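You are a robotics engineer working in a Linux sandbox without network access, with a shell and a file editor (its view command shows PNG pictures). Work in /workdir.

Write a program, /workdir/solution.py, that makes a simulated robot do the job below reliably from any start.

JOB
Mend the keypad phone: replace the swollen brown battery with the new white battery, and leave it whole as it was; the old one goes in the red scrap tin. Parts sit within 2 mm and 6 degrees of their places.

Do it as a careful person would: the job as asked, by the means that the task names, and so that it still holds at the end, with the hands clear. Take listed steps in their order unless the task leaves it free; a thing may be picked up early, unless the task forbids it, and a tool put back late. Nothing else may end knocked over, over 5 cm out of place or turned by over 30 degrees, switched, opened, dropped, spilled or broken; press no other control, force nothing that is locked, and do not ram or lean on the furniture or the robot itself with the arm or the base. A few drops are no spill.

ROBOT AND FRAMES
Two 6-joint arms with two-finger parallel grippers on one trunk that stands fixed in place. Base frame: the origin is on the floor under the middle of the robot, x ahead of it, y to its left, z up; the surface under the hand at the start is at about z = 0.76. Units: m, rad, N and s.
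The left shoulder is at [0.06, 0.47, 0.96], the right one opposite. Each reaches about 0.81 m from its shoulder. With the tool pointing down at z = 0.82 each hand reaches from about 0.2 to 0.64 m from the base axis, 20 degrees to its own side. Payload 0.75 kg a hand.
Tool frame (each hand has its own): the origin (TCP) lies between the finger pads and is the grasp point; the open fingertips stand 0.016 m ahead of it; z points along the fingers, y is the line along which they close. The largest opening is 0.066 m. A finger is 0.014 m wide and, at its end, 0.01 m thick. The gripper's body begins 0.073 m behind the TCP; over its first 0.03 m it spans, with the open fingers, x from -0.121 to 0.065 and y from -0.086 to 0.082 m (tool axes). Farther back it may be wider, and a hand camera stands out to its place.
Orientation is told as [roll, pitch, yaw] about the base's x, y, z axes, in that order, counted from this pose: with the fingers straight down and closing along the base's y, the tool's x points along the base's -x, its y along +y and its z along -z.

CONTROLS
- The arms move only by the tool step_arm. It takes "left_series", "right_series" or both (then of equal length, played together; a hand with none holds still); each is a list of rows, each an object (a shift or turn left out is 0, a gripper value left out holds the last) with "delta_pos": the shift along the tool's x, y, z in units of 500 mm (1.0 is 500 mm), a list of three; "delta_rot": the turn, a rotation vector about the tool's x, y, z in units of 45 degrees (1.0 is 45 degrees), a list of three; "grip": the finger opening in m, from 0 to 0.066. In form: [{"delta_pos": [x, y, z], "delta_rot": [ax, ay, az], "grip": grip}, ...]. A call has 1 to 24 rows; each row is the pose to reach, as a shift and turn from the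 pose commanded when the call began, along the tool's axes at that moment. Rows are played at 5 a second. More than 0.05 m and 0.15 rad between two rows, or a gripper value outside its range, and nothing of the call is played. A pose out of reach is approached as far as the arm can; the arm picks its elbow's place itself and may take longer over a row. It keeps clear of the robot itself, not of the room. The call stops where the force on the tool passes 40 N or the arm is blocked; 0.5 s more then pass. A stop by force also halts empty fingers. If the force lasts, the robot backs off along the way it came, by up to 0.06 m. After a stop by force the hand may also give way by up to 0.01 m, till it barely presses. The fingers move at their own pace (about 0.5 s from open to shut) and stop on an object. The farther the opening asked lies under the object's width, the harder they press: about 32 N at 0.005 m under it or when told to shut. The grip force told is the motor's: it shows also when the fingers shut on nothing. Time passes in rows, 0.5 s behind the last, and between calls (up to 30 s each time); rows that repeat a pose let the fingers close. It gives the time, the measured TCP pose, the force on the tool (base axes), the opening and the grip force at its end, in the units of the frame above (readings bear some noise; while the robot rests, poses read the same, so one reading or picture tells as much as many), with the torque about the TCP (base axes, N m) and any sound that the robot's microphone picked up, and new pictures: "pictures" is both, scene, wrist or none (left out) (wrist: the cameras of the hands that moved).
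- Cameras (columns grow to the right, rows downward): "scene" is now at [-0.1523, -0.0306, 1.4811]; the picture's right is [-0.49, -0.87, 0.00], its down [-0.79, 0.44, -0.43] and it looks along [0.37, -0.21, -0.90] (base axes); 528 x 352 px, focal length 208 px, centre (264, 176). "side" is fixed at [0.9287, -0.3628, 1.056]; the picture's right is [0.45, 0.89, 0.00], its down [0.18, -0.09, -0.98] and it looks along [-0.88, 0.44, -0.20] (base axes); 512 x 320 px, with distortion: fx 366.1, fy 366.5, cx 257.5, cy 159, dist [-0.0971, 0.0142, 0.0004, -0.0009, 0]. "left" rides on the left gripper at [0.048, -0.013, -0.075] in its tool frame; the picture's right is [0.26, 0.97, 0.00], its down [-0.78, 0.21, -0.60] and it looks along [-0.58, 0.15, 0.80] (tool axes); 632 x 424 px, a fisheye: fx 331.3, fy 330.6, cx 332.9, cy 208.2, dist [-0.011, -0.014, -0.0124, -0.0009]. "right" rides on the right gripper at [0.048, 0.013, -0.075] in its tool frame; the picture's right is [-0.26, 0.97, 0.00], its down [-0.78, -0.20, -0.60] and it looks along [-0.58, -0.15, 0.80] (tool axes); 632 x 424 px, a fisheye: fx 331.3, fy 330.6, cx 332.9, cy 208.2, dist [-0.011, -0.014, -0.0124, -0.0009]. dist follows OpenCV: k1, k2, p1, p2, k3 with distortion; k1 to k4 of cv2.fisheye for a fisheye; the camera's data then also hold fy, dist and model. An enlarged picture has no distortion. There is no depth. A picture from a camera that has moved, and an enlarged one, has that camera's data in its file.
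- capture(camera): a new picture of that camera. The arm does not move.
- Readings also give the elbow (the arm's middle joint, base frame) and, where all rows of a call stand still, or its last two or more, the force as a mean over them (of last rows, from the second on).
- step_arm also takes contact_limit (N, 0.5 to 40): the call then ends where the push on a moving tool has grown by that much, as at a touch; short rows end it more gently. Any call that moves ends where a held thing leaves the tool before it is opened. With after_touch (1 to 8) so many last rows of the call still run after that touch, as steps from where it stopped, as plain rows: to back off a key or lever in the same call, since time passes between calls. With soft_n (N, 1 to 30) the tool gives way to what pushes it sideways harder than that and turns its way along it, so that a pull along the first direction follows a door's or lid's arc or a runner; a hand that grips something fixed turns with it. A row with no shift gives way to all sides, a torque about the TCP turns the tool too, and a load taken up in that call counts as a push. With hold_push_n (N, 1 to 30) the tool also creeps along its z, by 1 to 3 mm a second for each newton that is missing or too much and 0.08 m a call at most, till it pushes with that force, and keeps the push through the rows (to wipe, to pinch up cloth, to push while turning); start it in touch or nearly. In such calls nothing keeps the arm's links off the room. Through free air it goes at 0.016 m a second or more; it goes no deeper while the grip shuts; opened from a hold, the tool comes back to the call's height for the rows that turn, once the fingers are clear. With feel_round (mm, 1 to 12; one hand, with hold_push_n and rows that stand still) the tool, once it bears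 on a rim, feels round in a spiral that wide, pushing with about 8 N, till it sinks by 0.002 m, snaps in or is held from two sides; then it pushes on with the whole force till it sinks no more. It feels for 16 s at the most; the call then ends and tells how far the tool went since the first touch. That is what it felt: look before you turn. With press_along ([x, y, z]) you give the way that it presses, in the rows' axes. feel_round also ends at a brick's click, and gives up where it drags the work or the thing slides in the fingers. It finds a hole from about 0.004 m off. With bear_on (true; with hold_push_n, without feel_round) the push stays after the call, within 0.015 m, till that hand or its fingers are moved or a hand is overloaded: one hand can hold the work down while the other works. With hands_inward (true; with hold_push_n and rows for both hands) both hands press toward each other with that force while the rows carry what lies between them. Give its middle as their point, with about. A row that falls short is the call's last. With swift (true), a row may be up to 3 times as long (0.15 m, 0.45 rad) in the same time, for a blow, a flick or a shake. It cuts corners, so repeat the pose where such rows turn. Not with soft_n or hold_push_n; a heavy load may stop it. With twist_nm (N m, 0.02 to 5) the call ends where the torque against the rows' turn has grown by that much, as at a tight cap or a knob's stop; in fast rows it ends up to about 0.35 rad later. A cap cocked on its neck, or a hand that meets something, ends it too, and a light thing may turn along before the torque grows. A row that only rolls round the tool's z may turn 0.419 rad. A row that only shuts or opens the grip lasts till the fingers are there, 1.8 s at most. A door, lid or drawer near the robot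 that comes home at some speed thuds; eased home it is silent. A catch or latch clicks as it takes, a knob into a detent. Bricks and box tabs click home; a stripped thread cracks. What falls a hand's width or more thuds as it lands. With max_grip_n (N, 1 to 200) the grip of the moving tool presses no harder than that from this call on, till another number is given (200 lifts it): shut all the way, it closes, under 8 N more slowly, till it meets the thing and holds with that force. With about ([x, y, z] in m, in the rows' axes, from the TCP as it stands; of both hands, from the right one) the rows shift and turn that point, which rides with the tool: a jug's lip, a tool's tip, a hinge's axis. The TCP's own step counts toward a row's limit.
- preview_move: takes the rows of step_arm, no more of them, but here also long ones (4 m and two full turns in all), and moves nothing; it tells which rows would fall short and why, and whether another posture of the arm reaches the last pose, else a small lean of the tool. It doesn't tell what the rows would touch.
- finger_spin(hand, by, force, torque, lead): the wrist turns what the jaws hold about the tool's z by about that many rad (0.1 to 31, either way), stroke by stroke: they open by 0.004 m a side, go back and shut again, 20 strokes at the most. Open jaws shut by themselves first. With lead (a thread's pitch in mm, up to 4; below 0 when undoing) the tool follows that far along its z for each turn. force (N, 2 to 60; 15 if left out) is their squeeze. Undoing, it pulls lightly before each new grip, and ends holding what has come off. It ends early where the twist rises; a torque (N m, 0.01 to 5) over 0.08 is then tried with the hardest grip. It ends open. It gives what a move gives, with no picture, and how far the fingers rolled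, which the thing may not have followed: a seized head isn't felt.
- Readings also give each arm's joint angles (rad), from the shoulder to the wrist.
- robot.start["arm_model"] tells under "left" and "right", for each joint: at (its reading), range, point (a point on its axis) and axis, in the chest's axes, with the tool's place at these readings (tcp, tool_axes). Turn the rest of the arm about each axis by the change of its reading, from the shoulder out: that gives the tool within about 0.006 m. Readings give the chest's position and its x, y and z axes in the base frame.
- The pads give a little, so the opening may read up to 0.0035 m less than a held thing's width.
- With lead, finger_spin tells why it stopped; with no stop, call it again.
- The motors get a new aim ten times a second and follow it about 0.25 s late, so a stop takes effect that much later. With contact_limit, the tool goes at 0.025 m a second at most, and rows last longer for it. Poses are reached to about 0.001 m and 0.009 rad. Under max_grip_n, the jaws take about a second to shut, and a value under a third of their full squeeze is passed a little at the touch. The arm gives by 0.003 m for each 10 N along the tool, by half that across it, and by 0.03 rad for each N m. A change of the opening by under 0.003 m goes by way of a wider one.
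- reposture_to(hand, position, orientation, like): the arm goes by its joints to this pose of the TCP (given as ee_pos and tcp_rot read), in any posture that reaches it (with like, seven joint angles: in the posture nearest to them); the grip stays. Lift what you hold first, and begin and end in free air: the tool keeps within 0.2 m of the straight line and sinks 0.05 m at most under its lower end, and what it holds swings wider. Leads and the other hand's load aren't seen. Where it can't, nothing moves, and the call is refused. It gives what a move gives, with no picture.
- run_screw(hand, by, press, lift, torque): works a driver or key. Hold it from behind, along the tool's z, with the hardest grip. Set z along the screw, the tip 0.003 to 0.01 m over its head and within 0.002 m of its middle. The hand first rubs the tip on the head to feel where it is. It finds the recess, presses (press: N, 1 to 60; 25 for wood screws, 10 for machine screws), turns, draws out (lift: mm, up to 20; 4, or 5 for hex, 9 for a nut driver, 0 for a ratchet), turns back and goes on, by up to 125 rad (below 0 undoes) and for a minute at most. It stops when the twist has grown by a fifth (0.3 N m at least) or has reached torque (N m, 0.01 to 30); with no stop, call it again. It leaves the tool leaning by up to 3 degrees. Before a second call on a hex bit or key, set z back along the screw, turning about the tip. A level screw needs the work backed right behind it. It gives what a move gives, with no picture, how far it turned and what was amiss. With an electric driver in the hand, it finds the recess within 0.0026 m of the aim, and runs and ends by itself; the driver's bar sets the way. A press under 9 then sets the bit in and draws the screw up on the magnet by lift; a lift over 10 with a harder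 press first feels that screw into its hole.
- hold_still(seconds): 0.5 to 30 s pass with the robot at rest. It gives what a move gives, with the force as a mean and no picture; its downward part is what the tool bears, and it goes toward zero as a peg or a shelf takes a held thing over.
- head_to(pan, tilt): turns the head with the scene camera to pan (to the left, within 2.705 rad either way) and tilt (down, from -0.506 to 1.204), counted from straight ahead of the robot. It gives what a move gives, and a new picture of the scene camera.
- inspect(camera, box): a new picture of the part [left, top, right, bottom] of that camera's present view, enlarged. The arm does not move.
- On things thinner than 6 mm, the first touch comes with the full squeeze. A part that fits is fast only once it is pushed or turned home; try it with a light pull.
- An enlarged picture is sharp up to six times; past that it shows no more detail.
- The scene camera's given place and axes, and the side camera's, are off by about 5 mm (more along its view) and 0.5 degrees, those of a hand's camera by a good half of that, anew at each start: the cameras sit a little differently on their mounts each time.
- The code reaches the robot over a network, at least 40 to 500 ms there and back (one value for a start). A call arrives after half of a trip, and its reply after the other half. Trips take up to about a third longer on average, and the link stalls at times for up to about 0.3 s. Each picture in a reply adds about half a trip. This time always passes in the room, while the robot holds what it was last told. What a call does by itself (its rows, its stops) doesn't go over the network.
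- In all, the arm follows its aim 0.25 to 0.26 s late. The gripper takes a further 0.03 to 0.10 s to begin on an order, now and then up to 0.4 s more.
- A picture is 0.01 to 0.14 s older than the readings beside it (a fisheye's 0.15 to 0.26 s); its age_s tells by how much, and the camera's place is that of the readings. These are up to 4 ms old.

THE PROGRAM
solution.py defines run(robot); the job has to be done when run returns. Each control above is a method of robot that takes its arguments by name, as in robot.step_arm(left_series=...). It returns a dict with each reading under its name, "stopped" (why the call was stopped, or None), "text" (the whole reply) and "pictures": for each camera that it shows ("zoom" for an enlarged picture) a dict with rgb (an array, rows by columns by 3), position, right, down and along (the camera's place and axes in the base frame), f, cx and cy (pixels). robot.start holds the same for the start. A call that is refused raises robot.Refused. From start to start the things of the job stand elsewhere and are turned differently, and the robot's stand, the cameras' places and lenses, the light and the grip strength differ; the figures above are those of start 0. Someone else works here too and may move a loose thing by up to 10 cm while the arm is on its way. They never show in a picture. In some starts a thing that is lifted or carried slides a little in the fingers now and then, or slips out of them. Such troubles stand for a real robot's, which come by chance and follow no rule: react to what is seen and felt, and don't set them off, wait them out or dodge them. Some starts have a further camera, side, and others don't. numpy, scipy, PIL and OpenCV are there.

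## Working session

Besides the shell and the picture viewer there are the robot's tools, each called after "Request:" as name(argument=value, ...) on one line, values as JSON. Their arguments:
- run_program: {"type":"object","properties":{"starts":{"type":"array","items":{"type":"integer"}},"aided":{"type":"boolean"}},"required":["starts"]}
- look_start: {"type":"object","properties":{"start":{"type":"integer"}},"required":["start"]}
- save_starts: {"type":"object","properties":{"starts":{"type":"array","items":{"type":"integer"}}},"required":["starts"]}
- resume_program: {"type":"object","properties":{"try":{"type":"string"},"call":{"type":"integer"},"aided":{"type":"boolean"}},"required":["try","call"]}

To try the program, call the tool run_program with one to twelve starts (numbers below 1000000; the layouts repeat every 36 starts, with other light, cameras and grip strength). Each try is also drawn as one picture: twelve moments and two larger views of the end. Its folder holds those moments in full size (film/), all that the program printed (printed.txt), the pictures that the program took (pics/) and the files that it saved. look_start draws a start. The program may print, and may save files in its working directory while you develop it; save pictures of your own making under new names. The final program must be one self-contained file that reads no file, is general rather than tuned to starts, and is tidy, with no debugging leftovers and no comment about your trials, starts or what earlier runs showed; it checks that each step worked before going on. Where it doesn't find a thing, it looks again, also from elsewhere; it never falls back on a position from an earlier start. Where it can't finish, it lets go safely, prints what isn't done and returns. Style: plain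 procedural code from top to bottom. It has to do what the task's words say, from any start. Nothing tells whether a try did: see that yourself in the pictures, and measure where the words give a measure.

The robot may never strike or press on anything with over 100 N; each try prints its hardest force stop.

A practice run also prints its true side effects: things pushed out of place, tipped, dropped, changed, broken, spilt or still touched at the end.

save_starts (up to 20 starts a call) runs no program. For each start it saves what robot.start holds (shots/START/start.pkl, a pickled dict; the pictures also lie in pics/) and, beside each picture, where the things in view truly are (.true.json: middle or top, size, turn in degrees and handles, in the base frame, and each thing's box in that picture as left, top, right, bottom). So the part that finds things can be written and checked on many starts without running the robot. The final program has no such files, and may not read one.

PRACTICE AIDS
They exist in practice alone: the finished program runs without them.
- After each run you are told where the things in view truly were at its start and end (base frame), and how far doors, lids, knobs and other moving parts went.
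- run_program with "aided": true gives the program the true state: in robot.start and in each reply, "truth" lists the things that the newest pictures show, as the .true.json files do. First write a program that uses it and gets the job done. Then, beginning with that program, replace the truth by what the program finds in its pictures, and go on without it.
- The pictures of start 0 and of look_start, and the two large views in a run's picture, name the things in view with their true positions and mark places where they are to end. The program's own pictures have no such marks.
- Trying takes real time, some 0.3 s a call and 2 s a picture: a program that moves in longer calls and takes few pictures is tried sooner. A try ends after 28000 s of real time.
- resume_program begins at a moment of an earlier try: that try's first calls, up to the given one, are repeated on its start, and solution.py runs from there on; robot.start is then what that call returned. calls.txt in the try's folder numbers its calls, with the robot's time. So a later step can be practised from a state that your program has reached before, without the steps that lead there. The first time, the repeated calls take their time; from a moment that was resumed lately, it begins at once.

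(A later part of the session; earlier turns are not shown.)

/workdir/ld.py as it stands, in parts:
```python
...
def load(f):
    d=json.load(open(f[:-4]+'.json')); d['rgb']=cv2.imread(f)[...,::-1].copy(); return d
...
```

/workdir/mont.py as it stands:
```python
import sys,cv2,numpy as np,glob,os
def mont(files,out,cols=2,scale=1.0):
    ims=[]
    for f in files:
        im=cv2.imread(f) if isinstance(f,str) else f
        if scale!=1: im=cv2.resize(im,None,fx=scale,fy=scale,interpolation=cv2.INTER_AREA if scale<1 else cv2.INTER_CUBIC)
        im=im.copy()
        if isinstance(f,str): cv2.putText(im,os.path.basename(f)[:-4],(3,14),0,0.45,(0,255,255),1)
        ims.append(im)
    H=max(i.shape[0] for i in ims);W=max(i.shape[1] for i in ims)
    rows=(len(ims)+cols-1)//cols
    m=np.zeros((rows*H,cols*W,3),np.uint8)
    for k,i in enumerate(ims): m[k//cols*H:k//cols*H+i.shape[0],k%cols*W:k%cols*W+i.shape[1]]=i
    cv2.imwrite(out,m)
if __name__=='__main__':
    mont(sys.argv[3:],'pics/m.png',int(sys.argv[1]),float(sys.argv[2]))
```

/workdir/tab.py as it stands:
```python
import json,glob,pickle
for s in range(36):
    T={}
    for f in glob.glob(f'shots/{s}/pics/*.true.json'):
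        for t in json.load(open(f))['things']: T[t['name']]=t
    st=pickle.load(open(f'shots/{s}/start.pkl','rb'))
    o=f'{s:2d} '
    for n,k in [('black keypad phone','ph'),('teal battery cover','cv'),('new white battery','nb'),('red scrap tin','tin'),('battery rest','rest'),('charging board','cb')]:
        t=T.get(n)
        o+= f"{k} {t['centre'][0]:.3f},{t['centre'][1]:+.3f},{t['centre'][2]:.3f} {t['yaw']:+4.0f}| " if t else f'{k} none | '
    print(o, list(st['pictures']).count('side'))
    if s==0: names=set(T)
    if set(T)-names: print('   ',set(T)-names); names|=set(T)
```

```bash
cd /workdir; cat a_see.py
```

```text
# ---------------------------------------------------------------- pictures

def pixels(pic, P):
    x, y, z = P[..., 0], P[..., 1], P[..., 2]
    if pic.get('model') == 'fisheye':
        r = np.hypot(x, y) + 1e-12
        t = np.arctan2(r, z)
        g = t * np.polyval([*pic['dist'][::-1], 1], t * t) / r
    else:
        g = 1 / np.maximum(z, 1e-4)
    return np.stack([pic['cx'] + pic['f'] * x * g, pic['cy'] + pic.get('fy', pic['f']) * y * g], -1)


def sample(img, uv):
    uv = uv.astype(np.float32)
    return cv2.remap(img, uv[..., 0], uv[..., 1], cv2.INTER_LINEAR, borderMode=cv2.BORDER_REPLICATE)


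def zoom(robot, camera, lens, P):
    """An enlarged picture that holds the points P (in the camera's frame), with its colours."""
    uv = pixels(lens, P)
    size = lens['rgb'].shape[1::-1]
    lo = np.clip(uv.min(0), 0, np.subtract(size, 40))
    hi = np.clip(uv.max(0), lo + 40, size)
    return coloured(robot.inspect(camera=camera, box=[int(v) for v in (*lo, *hi)])['pictures']['zoom'])


def coloured(pic):
    r, g, b = cv2.split(cv2.GaussianBlur(pic['rgb'].astype(np.float32), (0, 0), 0.8) + 12)
    light = r + g + b
    return dict(pic, colours=np.dstack([light / np.median(light), (g - r) / (g + r), (g - b) / (g + b)]))


def hand_picture(robot, hand, P):
    """The hand camera's picture of the points P, with its place and a mask of what the fingers and their load leave free."""
    place = hand['pose'] @ hand['eye']
    pic = zoom(robot, hand['name'], robot.start['pictures'][hand['name']], apply(inv(place), P))
    y = hand['opening'] / 2
    fingers = [TIP + [[a * x, s * (y + b * out + 0.001 * (2 * b - 1)), z] for a in (-1, 1) for b in (0, 1)
                      for x, out, z in ((0.0062, 0.002, 0.001), (0.02, 0.024, -0.045))] for s in (-1, 1)]
    return dict(pic, place=place, free=unhidden(pic, [apply(inv(hand['eye']), F) for F in fingers]))


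def unhidden(pic, bodies):
    free = np.ones(pic['rgb'].shape[:2], np.float32)
    for P in bodies:
        cv2.fillConvexPoly(free, cv2.convexHull(np.clip(pixels(pic, P), -2e4, 2e4).astype(np.int32)), 0)
    free[:3], free[-3:], free[:, :3], free[:, -3:] = 0, 0, 0, 0
    return free


def overhead(pic, plane, reach, cell):
    """The picture's colours on a square of the plane, less those of the bare table, and where the picture shows it."""
    s = np.arange(-round(reach / cell), round(reach / cell) + 1) * cell
    x, y = np.meshgrid(s, s)
    uv = pixels(pic, apply(inv(pic['place']) @ plane, np.dstack([x, y, 0 * x])))
    blur = 0.4 * np.linalg.norm(np.diff(uv[len(s) // 2, len(s) // 2:][:2], axis=0))
    C, shown = sample(cv2.GaussianBlur(pic['colours'], (0, 0), np.clip(blur, 0.3, 8)), uv), sample(pic['free'], uv) > 0.99
    C[..., 0] = np.log(C[..., 0])
    brown = shown & (C[..., 1] < -0.045) & (C[..., 1] > -0.22)
    C -= np.median(C[brown], 0) if brown.sum() > 50 else np.float32(WOOD)
    return C * shown[..., None], shown


def evened(colours):
    """Scales colours so that faint differences count beside strong ones."""
    return (np.arcsinh(np.multiply(colours, [1, 20, 15])) * [3, 1, 1]).astype(np.float32)


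def drawing(thing, slant, cell):
    """The thing on the bare table, with the sides that show at this slant, and the drawing's first corner."""
    P = corners(thing, 0.007)
    P = P[:, :2] - P[:, 2:] * slant
    x, y = np.meshgrid(*(np.arange(lo, hi, cell) for lo, hi in zip(P.min(0), P.max(0))))
    img = np.zeros(x.shape + (3,), np.float32)
    for x0, x1, y0, y1, depth, colour in thing['looks']:
        for d in np.linspace(depth, 0, int(depth / 4) + 1 + (depth > 0)):
            u, v = x * 1000 - d * slant[0], y * 1000 - d * slant[1]
            part = np.prod(np.clip(np.array([np.minimum(u - x0, x1 - u), np.minimum(v - y0, y1 - v)]) / cell / 1000 + 0.5, 0, 1), 0)
            img += part[..., None] * (evened(np.subtract(colour, [0.45 * (d > 0), 0, 0])) - img)
    return img - img.mean((0, 1)), P.min(0)


def search(pic, thing, guess, reach, yaws, cell):
    """The pose, near the guess and in its plane, at which the thing's drawing best matches the picture, after its score."""
    C = overhead(pic, guess, reach + np.linalg.norm(corners(thing, 0.015), axis=1).max(), cell)[0]
    blue = (C[..., 1] > 0.2) & (C[..., 2] < -0.26 * C[..., 1])
    C = evened(C) * (1 - cv2.blur(blue.astype(np.float32), (3, 3)))[..., None]
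    n, best = len(C) // 2, (-1, guess)
    for yaw in yaws:
        plane = guess @ level([0, 0, 0], yaw)
        eye = apply(inv(plane), pic['place'][:3, 3])
        D, corner = drawing(thing, np.clip(eye[:2] / eye[2], -1.5, 1.5), cell)
        img = cv2.warpAffine(C, cv2.getRotationMatrix2D((n, n), np.degrees(yaw), 1), C.shape[:2])
        match = cv2.matchTemplate(img, D, cv2.TM_CCORR)
        mean, square = (cv2.blur(v, D.shape[1::-1], anchor=(0, 0))[:match.shape[0], :match.shape[1]] for v in (img, img * img))
        score = 2 * match / ((square - mean * mean).sum(2) * D.size / 3 + (D ** 2).sum())
        x, y = np.meshgrid(*((np.arange(m) - n) * cell - c for m, c in zip(score.shape[::-1], corner)))
        k = np.argmax(np.where(np.hypot(x, y) <= reach, score, -1))
        if score.flat[k] > best[0]:
            best = (score.flat[k], plane @ frame([x.flat[k], y.flat[k], 0]))
    return best


def across(pic, T, E):
    """The edge points in the picture, with the ways along and across their edges."""
    uv = pixels(pic, apply(T, E[:, :3]))
    t = pixels(pic, apply(T, E[:, :3] + 1e-4 * E[:, 3:6])) - uv
    t /= np.linalg.norm(t, axis=1, keepdims=True) + 1e-12
    return uv, t, t[:, ::-1] * [1, -1]


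def edge_steps(pic, T, E, reach):
    """For each edge point: the place of the best fitting colour step across it, the way across, and the step's strength."""
    uv, t, n = across(pic, T, E)
    s = np.arange(-reach - 1, reach + 1.01, 0.5)
    profile = sum(sample(pic['colours'], uv[:, None] + s[None, :, None] * n[:, None] + a * t[:, None]) for a in (-3, -1.5, 0, 1.5, 3)) / 5
    g = ((profile[:, 4:] - profile[:, :-4]) * E[:, None, 6:]).sum(2)
    s = s[2:-2]
    k = np.clip(np.argmax(g * np.exp(-0.5 * (s / reach) ** 2), 1), 1, len(s) - 2)
    a, b, c = (g[np.arange(len(k)), k + i] for i in (-1, 0, 1))
    d = s[k] + 0.5 * np.clip(0.5 * (a - c) / np.minimum(a - 2 * b + c, -1e-6), -1, 1)
    return uv + d[:, None] * n, n, b


def best_shift(pic, edges, guess, reach, depth=0):
    """The shift of the guess, in its own axes, that lays its edges best on the picture's."""
    T = inv(pic['place']) @ guess
    E = edges(inv(T)[:3, 3])
    steps = [np.arange(-round(r / 0.0006), round(r / 0.0006) + 1) * 0.0006 for r in (reach, reach, depth)]
    shifts = np.stack(np.meshgrid(*steps), -1).reshape(-1, 3)
    n = 3 * across(pic, T, E)[2]
    uv = pixels(pic, apply(T, E[None, :, :3] + shifts[:, None]))
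    step = ((sample(pic['colours'], uv + n) - sample(pic['colours'], uv - n)) * E[:, 6:]).sum(2)
    return shifts[np.argmax((np.clip(step, -0.25, 0.25) * sample(pic['free'], uv)).sum(1))]


def fit(pic, edges, guess, doubt, shift=(0, 0, 0), reaches=(10, 6, 4, 3, 2)):
    """Refines a pose by the thing's edges, held near the guess by the doubt (m, rad). Also gives the share of edges that agree."""
    start, sigma = inv(pic['place']) @ guess, np.repeat(doubt, 3)
    x = np.r_[shift, 0, 0, 0] / sigma

    def posed(x):
        return start @ frame(x[:3] * sigma[:3], turn(x[3:] * sigma[3:]))

    for reach in reaches:
        E = edges(inv(posed(x))[:3, 3])
        E = E[sample(pic['free'], pixels(pic, apply(posed(x), E[None, :, :3])))[0] > 0.99]
        if len(E) < 12:
            return guess, 0
        found, n, strength = edge_steps(pic, posed(x), E, reach)
        sure = np.clip(strength / 0.06, 0, 1)

        def misses(x):
            return ((pixels(pic, apply(posed(x), E[:, :3])) - found) * n).sum(1)

        for _ in range(4):
            r = misses(x)
            J = np.stack([(misses(x + 1e-3 * e) - r) / 1e-3 for e in np.eye(6)], 1)
            w = sure ** 2 / ((reach / 4) ** 2 + r ** 2) / 4
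            x = x - np.linalg.solve(J.T @ (J * w[:, None]) + np.eye(6), J.T @ (w * r) + x)
    return pic['place'] @ posed(x), np.mean((np.abs(misses(x)) < 1) & (sure > 0.4))


def find_camera(robot, hand):
    """Finds where the hand's camera really sits, from its view of the open fingertips."""
    ends = []
    for s in (-1, 1):
        a, b = (TIP * 1000 + [x, s * (hand['opening'] * 500 - 0.1), 0] for x in (5, -5))
        c = a + [0, s * 1.7, 0]
        ends += [pair[::s] for pair in ((c + [2.4, s * 5.1, -12], c), (a, b), (b, b + [-5.4, s * 1.45, -15]))]
    E = lines(ends, GREYER - BRIGHT, 1.0)
    pic = hand_picture(robot, hand, apply(hand['pose'], E[:, :3] * [2, 1.25, 1]))
    pic['free'] = unhidden(pic, [])
    tool, share = fit(pic, lambda eye: E, hand['pose'], (0.003, 0.002), best_shift(pic, lambda eye: E, hand['pose'], 0.007, 0.007))
    log('eye', hand['name'], mm(inv(hand['pose']) @ tool), share)
    if share > 0.7:
        hand['eye'], hand['sighted'] = inv(tool) @ pic['place'], True


def track(pic, thing, guess, doubt=(0.003, 0.03), reach=0.004):
    T, share = fit(pic, thing['edges'], guess, doubt, best_shift(pic, thing['edges'], guess, reach))
    seen(pic, thing, guess, T, share)
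    return T, share


def look(robot, hand, thing, guess, **options):
    """The pose of a thing that is known to a few millimetres, and the share of its edges that agree."""
    return track(hand_picture(robot, hand, apply(guess, corners(thing, 0.008))), thing, guess, **options)


def look_for(robot, hand, thing, guess):
    """The pose of a thing that is only roughly known, and may lie aslant or the other way round; None if it is not there."""
    if not hand.get('sighted'):
        find_camera(robot, hand)
    pic = hand_picture(robot, hand, apply(guess, corners(thing, 0.025)))
    best = (guess, 0)
    for half in (0, np.pi):
        score, T = search(pic, thing, guess, 0.025, half + np.radians(np.arange(-12, 13, 3)), 0.001)
        for tilt in ((0, 0), (0.2, 0), (-0.2, 0), (0, 0.2), (0, -0.2)):
            if best[1] < 0.85 and score > 0.35:
                start = T @ frame(R=turn([*tilt, 0]))
                best = max(best, fit(pic, thing['edges'], start, (0.01, 0.1), reaches=(30, 20, 12, 8, 5, 3, 2)), key=lambda b: b[1])
    seen(pic, thing, guess, *best)
    return best[0] if best[1] > 0.55 else None
```

```bash
cd /workdir; cat dev.py; cat e21.py; grep -n "hand_balls" -A40 core.py | head -90; cat plan1.py
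```

```text
import pickle
np.set_printoptions(suppress=True, linewidth=200, precision=2)
LOG=[]
class Rec:
    def __init__(s,robot): s.r=robot; s.start=robot.start; s.Refused=robot.Refused; LOG.append(('start',{},robot.start,{})); s.truth={t['name']:t for t in robot.start.get('truth',[])}
    def __getattr__(s,n):
        f=getattr(s.r,n)
        def g(**k):
            c={h:dict(v) for h,v in HANDS.items()}
            o=f(**k); LOG.append((n,k,o,c))
            s.truth.update({t['name']:t for t in o.get('truth',[])})
            x=extra(o)
            if x and n not in('inspect','capture'): print('   call',len(LOG)-1,n,x[:250])
            return o
        return g
def dump(): pickle.dump(LOG,open('log.pkl','wb'))
KEEP=('clock','left_','right_','chest','head pan','left joints allow','right joints allow')
def extra(r): return ' | '.join(l for l in r['text'].split('\n') if not l.startswith(KEEP))
def true_frame(robot,name,z):
    t=robot.truth[name]; return frame([*t['centre'][:2],z],turn([0,0,np.radians(t['yaw']+90)]))
def mm(T): return np.r_[T[:3,3]*1000,np.degrees(turn_of(T[:3,:3]))]
def tip_pose(T,p,pitch=0,yaw=0): return T@frame(p,turn([0,0,yaw])@turn([0,pitch,0])@DOWN)@frame(-TIP)
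def tip_in(hand,T): return mm(inv(T)@hand['pose']@frame(TIP,DOWN))
def tr(robot,*names):
    for n in names:
        t=robot.truth.get(n)
        if t: print('      truth',n,t['centre'],t['yaw'],t['tilt'],t.get('foot_top_z'),t['size'])
def leaned(T,p,az,lean,yaw): return T@frame(p,turn(lean*np.array([-np.sin(az),np.cos(az),0]))@turn([0,0,yaw])@DOWN)@frame(-TIP)
def draw(pic,edges,T,k=1,im=None):
    if im is None: im=cv2.resize(pic['rgb'],None,fx=k,fy=k,interpolation=cv2.INTER_CUBIC)
    L=inv(pic['place'])@T; E=edges(inv(L)[:3,3]); u=pixels(pic,apply(L,E[:,:3])); uv=(u+0.5)*k-0.5
    f,n,s=edge_steps(pic,L,E,2); ok=(np.abs(((u-f)*n).sum(1))<1)&(s>0.024); fr=sample(pic['free'],u[None])[0]>0.99
    for p,o,v in zip(uv,ok,fr):
        if np.abs(p).max()<5000: cv2.circle(im,(int(round(p[0]*16)),int(round(p[1]*16))),22,((0,255,0) if o else (255,0,0)) if v else (0,0,255),-1,cv2.LINE_AA,4)
    return im

def log(*a): print(*[round(v,3) if isinstance(v,(float,np.floating)) else v for v in a])
SEEN=[]
def seen(pic,thing,guess,T,share):
    n=len(SEEN); SEEN.append(dict(pic={k:v for k,v in pic.items() if k not in('colours','free')},free=pic['free']>0.5,name=thing['name'],guess=guess,T=T,share=share,call=len(LOG)-1))
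    log('   seen',n,'call',len(LOG)-1,thing['name'],float(share),'d',mm(inv(guess)@T))
    cv2.imwrite('seen%03d.jpg'%n,draw(pic,thing['edges'],T)[...,::-1],[1,88])
def dump():
    pickle.dump(LOG,open('log.pkl','wb')); pickle.dump(SEEN,open('seen.pkl','wb'))
def grasp(T,pitch,depth,flip=0,x=0):
    return tip_pose(T,[x,0,-depth+0.005*abs(np.sin(pitch))],pitch,flip)
def run(robot):
    robot=Rec(robot); set_up(robot)
    try: go(robot)
    finally: dump()
def go(robot):
    L,R=HANDS['left'],HANDS['right']
    for h in HANDS.values():
        move(robot,h,frame([0.30,0.36*h['side'],0.98],DOWN),0.04,learn=False); find_camera(robot,h)
    C=true_frame(robot,'teal battery cover',0.776)
    az,lean,yaw=np.radians([70,40,45])
    move(robot,L,leaned(C,[0.06,0.01,0.06],az,lean,yaw))
    CL=look_for(robot,L,WHOLE,C)
    settle(robot,L,leaned(CL,[0.060,0.003,0.015],az,lean,yaw),tries=2)
    CL,good=look(robot,L,WHOLE,CL)
    move(robot,L,leaned(CL,[0.060,0.003,0.012],az,lean,yaw),step=0.01,grip=0.0)
    h=R; pitch=-0.4
    move(robot,h,tip_pose(C,[-0.06,-0.03,0.08],pitch))
    move(robot,h,tip_pose(C,[-0.02,0,0.05],pitch))
    C=look_for(robot,h,WHOLE,C)
    for z in (0.02,0.01,0):
        settle(robot,h,raised(grasp(C,pitch,0.0065),z),tries=3,grip=0.06)
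        C,good=look(robot,h,WHOLE,C); print('tip',tip_in(h,C))
    r=set_grip(robot,h,0.04,max_grip_n=20); print(r['right_opening'],r['right_gripper_force'])
    PL=leaned(CL,[0.060,0.003,0.004],az,lean,yaw)
    move(robot,L,PL,step=0.004,learn=False)
    press(robot,L,PL,[0,0,-5],4)
    move(robot,R,raised(R['pose'],0.02),step=0.002)
    move(robot,L,raised(L['pose'],0.04),step=0.01)
    move(robot,L,frame([0.30,0.36,0.98],DOWN),0.04,WIDE,learn=False)
    move(robot,R,frame([-0.105,0.02,0])@R['pose'],0.02)
    move(robot,R,raised(R['pose'],-0.029),0.005)
    set_grip(robot,R,0.066)
    move(robot,R,raised(R['pose'],0.05),0.02)
    pitch=-0.25
    B=C@BAY
    move(robot,h,tip_pose(B,[0,0,0.04],pitch))
    B=look_for(robot,h,OLD,B)
    for z in (0.018,0.008,0):
        settle(robot,h,raised(grasp(B,pitch,0.0043),z),tries=3,grip=0.043)
        B,good=look(robot,h,OLD,B); print('tip',tip_in(h,B))
        look(robot,h,PHONE,B@inv(BAY))
    r=set_grip(robot,h,0.02,max_grip_n=15); print(r['right_opening'],r['right_gripper_force'])
    B,good=look(robot,h,OLD,B); print('tip',tip_in(h,B)); H=inv(h['pose'])@B
    move(robot,R,raised(R['pose'],0.015),step=0.003)
    B2,good=look(robot,h,OLD,h['pose']@H); print('tip',tip_in(h,B2))
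    move(robot,R,raised(R['pose'],0.025),step=0.01)
    T=true_frame(robot,'red scrap tin',0.772)
    move(robot,R,grasp(raised(T,0.04),pitch,0.0043))
    move(robot,R,grasp(T,pitch,0.0043),0.01)
    set_grip(robot,R,0.045)
    move(robot,R,raised(R['pose'],0.06),0.02,0.045)
    P=B@inv(BAY)
    for p,pitch,yaw in (([0,0,0.04],-0.25,0),([0,0,0.01],0,0),([0.03,0,0.02],0.15,0),([0,0,0.01],-0.5,0),([0,0,0.02],0.0,np.pi/2),([0.02,0.03,0.02],-0.4,np.pi/2),([0.02,0,0.03],0.3,np.pi*0.75),([-0.03,0,0.02],0.3,np.pi),([0,0,0.03],0.3,-np.pi/2*0.8)):
        move(robot,R,raised(R['pose'],0.02),grip=WIDE)
        move(robot,R,tip_pose(P,np.array(p)+[0,0,0.015],pitch,yaw))
        settle(robot,R,tip_pose(P,p,pitch,yaw),tries=1)
        Q=look_for(robot,R,PHONE,P)
        if Q is not None: look(robot,R,PHONE,Q)
    move(robot,R,raised(R['pose'],0.05))
329:def hand_balls(opening):
330-    """The hand as balls (x, y, z, radius) in the tool's frame."""
331-    B = []
332-    for s in (-1, 1):
333-        y = opening / 2
334-        B += [(0.0035, s * (y + 0.002), 0.011, 0.005), (0.003, s * (y + 0.006), 0.0, 0.009), (0.002, s * (y + 0.011), -0.014, 0.015)]
335-        B += [(x, s * (y + 0.016), z, 0.016) for x in (-0.014, 0.015) for z in (-0.034, -0.052)]
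336-    B += [(0, y, -0.085, 0.023) for y in np.linspace(-0.064, 0.064, 7)]
337-    B += [(x, 0, -0.092, 0.02) for x in (-0.028, 0.025)] + [(0.048, y, -0.082, 0.015) for y in (-0.013, 0.013)]
338-    B += [(x, y, z, 0.021) for x, z in ((-0.103, -0.111), (-0.08, -0.121), (-0.055, -0.122)) for y in (-0.013, 0.013)]
339-    B += [(-0.008, 0, z, 0.04) for z in (-0.115, -0.15)] + [(0, 0, -0.195, 0.038)]
340-    return np.array(B)
from core import *
import pickle,sys
np.set_printoptions(suppress=True, linewidth=200, precision=3)
class Rb: pass
rb=Rb(); rb.start=pickle.load(open('runs/011_start0/log.pkl','rb'))[0][2]; set_up(rb)
SH={'left':np.array([.06,.47,.96]),'right':np.array([.06,-.47,.96])}
def balls(T,op):
    B=hand_balls(op); return np.c_[apply(T,B[:,:3]),B[:,3]]
def clear(A,B): return (np.linalg.norm(A[:,None,:3]-B[None,:,:3],axis=2)-A[:,None,3]-B[None,:,3]).min()
def leaned(p,az,lean,yaw): return frame(p,turn(lean*np.array([-np.sin(az),np.cos(az),0]))@turn([0,0,yaw])@DOWN)@frame(-TIP)
def reach(h,T): return np.linalg.norm(apply(T,[0,0,-0.2])-SH[h])
if __name__=='__main__':
  for pitch,yaw0 in ((0,0),(-0.25,0),(-0.5,0),(0,np.pi),(0.25,np.pi)):
    A=frame([0,0,-0.005],turn([0,0,yaw0])@turn([0,pitch,0])@DOWN)@frame(-TIP)
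    BA=np.vstack([balls(frame([0,0,dz])@A,0.066) for dz in (0,0.02)])
    print('pitch',pitch,'yaw',yaw0)
    for az in np.radians([0,30,60,75,90,105,120,135]):
        best=[]
        for lean in np.radians([20,30,40,50,60]):
            b=(-1,0)
            for yaw in np.radians(np.arange(-180,180,15)):
                B=balls(leaned([0.066,0.005,0],az,lean,yaw),0)
                low=(B[:,2]-B[:,3])[B[:,3]>0.0151].min(); low=min(low,(B[:,2]-B[:,3])[np.isclose(hand_balls(0)[:,0],0.048)].min())
                if low>0.008: b=max(b,(clear(BA,B),np.degrees(yaw)))
            best.append('%4d@%4d'%(b[0]*1000,b[1]))
        print('  az',round(np.degrees(az)),best)
```

```bash
cd /workdir; export OMP_NUM_THREADS=1; cat e20.py; cat t2.py; cat t4.py; python3 tab.py; python3 -c "
import pickle;print(pickle.load(open('par.pkl','rb')))"; ls pics | head -50; ls shots/0 shots/0/pics; cat shots/0/pics/*scene.true.json | head -60
```

```text
def run(robot):
    robot=Rec(robot); set_up(robot)
    for h in HANDS.values():
        print(h['name'],mm(inv(h['pose'])@frame(robot.start[h['name']+'_ee_pos'])) [:3], np.abs(joints_for(h,h['pose'])-h['q']).max())
        move(robot,h,frame([0.30,0.36*h['side'],0.98],DOWN))
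        print(gap(h['pose'],frame([0.30,0.36*h['side'],0.98],DOWN))*1000)
    lens=robot.head_to(pan=0,tilt=0.95)['pictures']['scene']
    P=np.array([[x,y,0.76] for x in (0.2,0.64) for y in (-0.3,0.3)])
    zoom(robot,'scene',lens,apply(inv(camera_pose(lens)),P),0)
    for h in HANDS.values():
        hand_zoom(robot,h,apply(h['pose'],[[0.01,-0.04,0.016],[0.01,0.04,0.016],[-0.007,-0.04,0],[-0.007,0.04,0]]),20)
    dump()
exec(open('a_arm.py').read()+open('a_things.py').read()+open('a_see.py').read()+open('dev.py').read())
from ld import *
import time
def prep(pic):
    pic=coloured(pic); return dict(pic,place=camera_pose(pic),free=unhidden(pic,[]))
if __name__=='__main__':
  for s in (0,1,3):
    log=pickle.load(open(f'runs/021_start{s}/log.pkl','rb'))
    tru={t['name']:t for l in log for t in l[2].get('truth',[])}
    pic=prep([l[2]['pictures']['zoom'] for l in log if l[0]=='inspect'][0])
    for th,n in ((WHOLE,'teal battery cover'),(COVER,'teal battery cover'),(NEW,'new white battery'),(OLD,'new white battery'),(TIN,'red scrap tin'),(PHONE,'teal battery cover')):
        t0=time.time()
        sc,T=search(pic,th,frame([0.42,0,TABLE+th['box'][3]]),0.27,np.radians(np.arange(0,360,15)),0.003)
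        s2,T=search(pic,th,T,0.012,np.radians(np.r_[np.arange(-9,10,3),180+np.arange(-9,10,3)]),0.001)
        t=tru[n]; print(s,th['name'],round(sc,2),round(s2,2),(T[:2,3]-t['centre'][:2])*1000,(np.degrees(heading(T))-t['yaw']-90+180)%360-180,round(time.time()-t0,2))
from t2 import *
from ms1 import rect
def getseen(run):
    S=pickle.load(open(f'runs/{run}/seen.pkl','rb'))
    for s in S: s['pic']=dict(coloured(s['pic']),free=s['free'].astype(np.float32))
    return S
if __name__=='__main__':
    S=getseen('022_start11'); s=S[22]; T=inv(s['pic']['place'])@s['T']; print(inv(T)[:3,3])
    save('pics/m.png',np.vstack([rect(s['pic'],T,-0.044,0.084,-0.029,0.029,0.00008,z) for z in (-0.008,-0.003)]))
 0 ph 0.432,-0.051,0.768 -119| cv 0.415,-0.042,0.772 -119| nb 0.302,-0.066,0.763 +111| tin 0.342,-0.183,0.774 -106| rest 0.295,+0.046,0.766  -96| cb 0.550,-0.010,0.763  -86|  1
 1 ph 0.436,+0.109,0.768 -104| cv 0.418,+0.114,0.772 -104| nb 0.313,-0.134,0.763  +70| tin 0.468,-0.162,0.774 -121| rest 0.484,-0.001,0.766 -107| cb 0.600,-0.060,0.763  -86|  1
 2 ph 0.403,-0.037,0.768  -81| cv 0.385,-0.040,0.772  -81| nb 0.415,+0.163,0.763  +50| tin 0.338,-0.184,0.774 -101| rest 0.310,+0.079,0.766 -105| cb 0.550,-0.010,0.763  -86|  1
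    {'soldering iron power button'}
 3 ph 0.476,-0.069,0.768 -125| cv 0.461,-0.058,0.772 -125| nb 0.531,+0.109,0.765  -51| tin 0.384,-0.135,0.774  +55| rest 0.557,+0.046,0.766 -111| cb 0.665,-0.184,0.763 -131|  1
 4 ph 0.426,-0.034,0.768  -89| cv 0.408,-0.035,0.772  -89| nb 0.380,+0.137,0.766  -16| tin 0.393,-0.138,0.774  -97| rest 0.438,+0.132,0.766  -75| cb none |  1
 5 ph 0.424,-0.063,0.768  -96| cv 0.406,-0.061,0.772  -96| nb 0.473,+0.147,0.763 -133| tin 0.477,-0.191,0.774 -106| rest 0.551,-0.015,0.766  -96| cb 0.650,-0.010,0.763  -86|  1
 6 ph 0.365,-0.085,0.768  -86| cv 0.346,-0.087,0.772  -86| nb 0.382,+0.060,0.766  -96| tin 0.357,-0.183,0.774  -86| rest 0.333,+0.084,0.766  -86| cb 0.600,-0.010,0.763  -86|  1
 7 ph 0.409,+0.026,0.768  -45| cv 0.396,+0.013,0.772  -45| nb 0.433,+0.109,0.767   +3| tin 0.463,-0.116,0.774  -86| rest 0.451,+0.151,0.766  -76| cb 0.600,+0.040,0.763  -86|  1
 8 ph 0.350,-0.011,0.768 -118| cv 0.333,-0.003,0.772 -118| nb 0.491,+0.028,0.763  -53| tin 0.395,-0.135,0.774 -100| rest 0.431,+0.143,0.766  -61| cb 0.600,+0.040,0.763  -86|  1
 9 ph 0.393,-0.058,0.768 -101| cv 0.375,-0.055,0.772 -101| nb 0.433,+0.087,0.766 -147| tin 0.327,-0.176,0.774  -77| rest 0.395,+0.058,0.766  -62| cb 0.550,-0.010,0.763  -86|  1
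10 ph 0.341,-0.015,0.768  -70| cv 0.324,-0.022,0.772  -70| nb 0.287,+0.116,0.763 +162| tin 0.458,-0.148,0.774  -97| rest 0.484,+0.060,0.766  -67| cb 0.600,+0.040,0.763  -86|  1
11 ph 0.407,-0.015,0.768  -91| cv 0.388,-0.015,0.772  -91| nb 0.422,+0.146,0.765  +54| tin 0.349,-0.126,0.774 -112| rest 0.448,+0.098,0.766  -66| cb 0.600,+0.040,0.763  -86|  1
12 ph 0.471,-0.179,0.768  -64| cv 0.454,-0.187,0.772  -64| nb 0.436,-0.100,0.763  -38| tin 0.310,-0.144,0.774   -1| rest 0.318,+0.050,0.766  -91| cb 0.600,-0.010,0.763  -86|  1
13 ph 0.504,+0.058,0.768  -91| cv 0.485,+0.059,0.772  -91| nb 0.353,+0.076,0.763 -113| tin 0.439,-0.074,0.774 +166| rest 0.456,+0.162,0.766 -110| cb none |  1
14 ph 0.500,-0.062,0.768 -130| cv 0.486,-0.050,0.772 -130| nb 0.539,+0.120,0.765  +15| tin 0.463,-0.217,0.774 -129| rest 0.558,+0.051,0.766 -134| cb 0.665,-0.184,0.763 -131|  1
15 ph 0.382,+0.041,0.768  -73| cv 0.364,+0.035,0.772  -73| nb 0.482,+0.009,0.763   -1| tin 0.464,-0.093,0.774  -92| rest 0.420,+0.147,0.766  -76| cb none |  1
16 ph 0.455,-0.020,0.768  -56| cv 0.439,-0.031,0.772  -56| nb 0.349,+0.199,0.763  +77| tin 0.346,-0.158,0.774  -89| rest 0.334,+0.100,0.766  -99| cb 0.600,+0.040,0.763  -86|  1
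17 ph 0.462,-0.145,0.768  -82| cv 0.443,-0.148,0.772  -82| nb 0.287,+0.084,0.763  +87| tin 0.271,-0.065,0.774   +3| rest 0.443,+0.000,0.766  -60| cb 0.550,-0.010,0.763  -86|  1
18 ph 0.339,-0.015,0.768  -86| cv 0.320,-0.016,0.772  -86| nb 0.425,+0.170,0.765 -162| tin 0.372,-0.133,0.774  -94| rest 0.429,+0.103,0.766 -113| cb 0.550,+0.040,0.763  -86|  1
19 ph 0.406,+0.013,0.768  -81| cv 0.387,+0.010,0.772  -81| nb 0.317,-0.119,0.763  -37| tin 0.485,-0.092,0.774  -92| rest 0.404,+0.121,0.766 -101| cb 0.600,+0.040,0.763  -86|  1
20 ph 0.326,-0.022,0.768  -96| cv 0.307,-0.020,0.772  -96| nb 0.422,+0.090,0.763 +170| tin 0.365,-0.139,0.774 -107| rest 0.311,+0.128,0.766 -105| cb 0.550,+0.040,0.763  -86|  1
21 ph 0.388,+0.029,0.768  -96| cv 0.370,+0.031,0.772  -96| nb 0.417,+0.122,0.763  -43| tin 0.467,-0.089,0.774  -84| rest 0.538,+0.139,0.766  -63| cb 0.650,+0.090,0.763  -86|  1
22 ph 0.380,-0.045,0.768 -101| cv 0.362,-0.041,0.772 -101| nb 0.457,+0.056,0.763  +44| tin 0.409,-0.154,0.774  -84| rest 0.298,+0.068,0.766  -70| cb 0.550,-0.010,0.763  -86|  1
23 ph 0.435,-0.102,0.768  -83| cv 0.416,-0.105,0.772  -83| nb 0.323,-0.129,0.763  -77| tin 0.356,-0.223,0.774  -83| rest 0.320,+0.002,0.766 -114| cb 0.550,-0.060,0.763  -86|  1
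24 ph 0.396,+0.056,0.768  -94| cv 0.377,+0.057,0.772  -94| nb 0.515,+0.035,0.763 +139| tin 0.428,-0.086,0.774  -69| rest 0.409,+0.168,0.766 -106| cb 0.650,+0.090,0.763  -86|  1
25 ph 0.448,+0.003,0.768 -133| cv 0.435,+0.015,0.772 -133| nb 0.529,+0.103,0.763 -133| tin 0.438,-0.165,0.774 +129| rest 0.540,-0.084,0.766 -131| cb 0.665,-0.184,0.763 -131|  1
26 ph 0.490,-0.049,0.768  -83| cv 0.471,-0.051,0.772  -83| nb 0.302,+0.049,0.771  -95| tin 0.312,-0.099,0.774  +27| rest 0.334,+0.062,0.766  -73| cb none |  1
27 ph 0.452,-0.047,0.768  -91| cv 0.434,-0.046,0.772  -91| nb 0.331,-0.160,0.763  -81| tin 0.477,-0.161,0.774  -61| rest 0.313,+0.052,0.766 -100| cb 0.600,-0.010,0.763  -86|  1
28 ph 0.402,-0.028,0.768  -77| cv 0.384,-0.032,0.772  -77| nb 0.405,+0.074,0.765 +115| tin 0.336,-0.135,0.774  -97| rest 0.348,+0.111,0.766  -91| cb none |  1
29 ph 0.455,-0.065,0.768  -54| cv 0.440,-0.076,0.772  -54| nb 0.293,+0.034,0.763 -165| tin 0.441,-0.195,0.774  -95| rest 0.394,+0.057,0.766  -89| cb 0.600,-0.010,0.763  -86|  1
30 ph 0.338,-0.027,0.768  -74| cv 0.320,-0.032,0.772  -74| nb 0.385,+0.128,0.765 +164| tin 0.352,-0.137,0.774  -88| rest 0.445,+0.131,0.766 -112| cb 0.600,+0.040,0.763  -86|  1
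31 ph 0.412,-0.070,0.768  -83| cv 0.394,-0.072,0.772  -83| nb 0.503,+0.062,0.769  +47| tin 0.491,-0.186,0.774  -80| rest 0.474,+0.090,0.766  -59| cb 0.650,-0.010,0.763  -86|  1
32 ph 0.344,-0.014,0.768 -135| cv 0.331,+0.000,0.772 -135| nb 0.362,+0.187,0.763  -36| tin 0.481,-0.088,0.774  -91| rest 0.488,+0.031,0.766  -58| cb 0.600,+0.040,0.763  -86|  1
33 ph 0.463,-0.058,0.768 -140| cv 0.451,-0.044,0.772 -140| nb 0.492,+0.078,0.763 +145| tin 0.407,-0.167,0.774 -115| rest 0.569,+0.027,0.766 -110| cb none |  1
34 ph 0.346,-0.012,0.768  -66| cv 0.329,-0.019,0.772  -66| nb 0.331,+0.125,0.763 +146| tin 0.393,-0.142,0.774  -99| rest 0.476,+0.038,0.766  -86| cb 0.600,+0.040,0.763  -86|  1
35 ph 0.447,+0.020,0.768  -92| cv 0.429,+0.021,0.772  -92| nb 0.341,+0.126,0.770 +143| tin 0.454,-0.107,0.774  -94| rest 0.377,+0.137,0.766  -80| cb 0.600,+0.040,0.763  -86|  1
{'c_len': np.float64(78.7116722903012), 'c_w': np.float64(50.04222213383482), 'c_r': np.float64(5.816439885846799), 'c_h': np.float64(8.837768451987916), 'c_b': np.float64(0.6723695365972456), 'b_h': np.float64(2.9817339115646098), 'b_b': np.float64(0.013961988514631945), 'b_r': np.float64(0.7833027441120826), 'b_s0': np.float64(18.77063857740833), 'b_g0': np.float64(21.797978733410094), 'b_gw': np.float64(1.3519234812431895), 'b_w': np.float64(33.98613354655889), 'b_l': np.float64(26.717925254799407), 'p_x0': np.float64(-39.33874893877523), 'p_x1': np.float64(76.54514465474617), 'p_w': np.float64(50.0446160637061), 'p_r': np.float64(7.581684492733714), 'p_deck': np.float64(-6.899551773914873), 'p_b': np.float64(1.6891053259071966), 'p_hb': np.float64(2.079352710122752), 'p_bot': np.float64(-14.338322360429467), 's_x0': np.float64(44.82637317593061), 's_x1': np.float64(51.87951509182997), 's_w': np.float64(0.643512090413829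), 's_p': 3.0, 'w_z': np.float64(-4.098253295245422), 'g_x1': np.float64(29.43874031910455), 'g_w': np.float64(1.1391915414892055), 'g_z': np.float64(-4.175597933623862), 'w_x1': np.float64(-29.268308847979455), 'w_x2': np.float64(26.394644305375536), 'w_y0': np.float64(18.346837449195142), 'bay_x': np.float64(-0.9265310630597591), 'bay_y': 0.0, 'bay_z': np.float64(-3.4443661157798466), 'l_x0': np.float64(-23.445733584833214), 'l_x1': np.float64(-3.364930779394784), 'l_w': np.float64(14.027280238912384), 'm_x0': np.float64(4.449721365784257), 'm_x1': np.float64(20.505957882595936), 'm_w': np.float64(13.010381582091194), 'l_z': np.float64(-8.04021615270514)}
ba_e15.png
ba_e16.png
ba_e17.png
ba_e18.png
ba_e19.png
ba_e20.png
ba_e21.png
ba_e22.png
ba_e23.png
ba_e24.png
ba_o10.png
ba_o12.png
ba_o6.png
ba_o8.png
ba_r19_006.png
ba_r19_010.png
ba_r19_015.png
ba_r19_019.png
ba_r19_023.png
ba_r19_041.png
ba_r19_046.png
ba_r19_051.png
ba_r19_096.png
ba_r19_099.png
ba_w0.png
ba_w1.png
ba_w2.png
ba_w3.png
ba_w4.png
ba_w5.png
m.png
m2.png
m3.png
m_scene.png
shots/0:
pics
start.pkl

shots/0/pics:
000_left.json
000_left.png
000_left.true.json
000_right.json
000_right.png
000_right.true.json
000_scene.json
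000_scene.png
000_scene.true.json
000_side.json
000_side.png
000_side.true.json
{"time_s": 0.0, "things": [{"name": "black keypad phone", "centre": [0.432, -0.051, 0.768], "size": [0.05, 0.116, 0.016], "yaw": -119.0, "tilt": 0, "foot_top_z": [0.76, 0.776], "box": [194, 124, 208, 149]}, {"name": "new white battery", "centre": [0.302, -0.066, 0.763], "size": [0.034, 0.053, 0.006], "yaw": 111.0, "tilt": 0, "foot_top_z": [0.76, 0.765], "box": [208, 152, 224, 165]}, {"name": "teal battery cover", "centre": [0.415, -0.042, 0.772], "size": [0.05, 0.079, 0.008], "yaw": -119.0, "tilt": 0, "foot_top_z": [0.768, 0.776], "box": [192, 131, 206, 148]}, {"name": "tin", "top": [0.342, -0.183, 0.764], "size": [0.084, 0.114], "yaw": -106.0}, {"name": "red scrap tin", "centre": [0.342, -0.183, 0.774], "size": [0.09, 0.12, 0.028], "yaw": -106.0, "tilt": 0, "foot_top_z": [0.76, 0.788], "box": [224, 123, 251, 153]}, {"name": "battery rest", "centre": [0.295, 0.046, 0.766], "size": [0.07, 0.086, 0.012], "yaw": -96.0, "tilt": 0, "foot_top_z": [0.76, 0.772], "box": [179, 160, 202, 185]}, {"name": "power bank button", "centre": [0.614, -0.145, 0.779], "handles": [[0.614, -0.145, 0.78]], "moves": "slides", "axis": [0.0, 0.0, -1.0], "now": -0.0, "shut_open": [0.0, 0.002]}, {"name": "charging board", "centre": [0.55, -0.01, 0.763], "size": [0.09, 0.06, 0.006], "yaw": -86.0, "tilt": 0, "foot_top_z": [0.76, 0.766], "box": [170, 113, 194, 130]}, {"name": "cordless soldering iron", "centre": [0.692, -0.215, 0.786], "size": [0.175, 0.02, 0.017], "yaw": 0.0, "tilt": 0, "foot_top_z": [0.778, 0.795], "box": [204, 70, 220, 94]}, {"name": "red opened phone", "centre": [0.535, 0.32, 0.764], "size": [0.073, 0.15, 0.008], "yaw": -90.0, "tilt": 0, "foot_top_z": [0.76, 0.768], "box": [91, 138, 118, 173]}, {"name":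 "soldering iron rest", "centre": [0.674, -0.215, 0.774], "size": [0.112, 0.044, 0.028], "yaw": 0.0, "tilt": 0, "foot_top_z": [0.76, 0.788], "box": [205, 78, 222, 96]}, {"name": "wireless power bank", "centre": [0.695, -0.12, 0.769], "size": [0.08, 0.19, 0.018], "yaw": -90.0, "tilt": 0, "foot_top_z": [0.76, 0.778], "box": [178, 74, 208, 107]}, {"name": "charger power button", "centre": [0.677, -0.032, 0.785], "handles": [[0.677, -0.032, 0.786]], "moves": "slides", "axis": [0.0, 0.0, -1.0], "now": -0.0, "shut_open": [0.0, 0.002]}, {"name": "hot plate dial", "centre": [0.685, 0.172, 0.788], "moves": "turns", "axis": [1.0, 0.0, 0.0], "pivot": [0.693, 0.172, 0.788], "now": -50.0, "shut_open": [-50.0, 50.0], "box": [125, 109, 132, 115]}]}
```

View /workdir/start0/pics/000_scene.png

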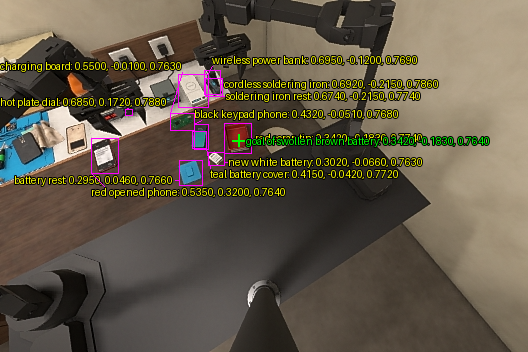

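```bash
cd /workdir; python3 mont.py 2 0.8 pics/ba_e16.png pics/ba_o8.png pics/ba_w2.png pics/ba_e20.png
```

```text
(no output)
```

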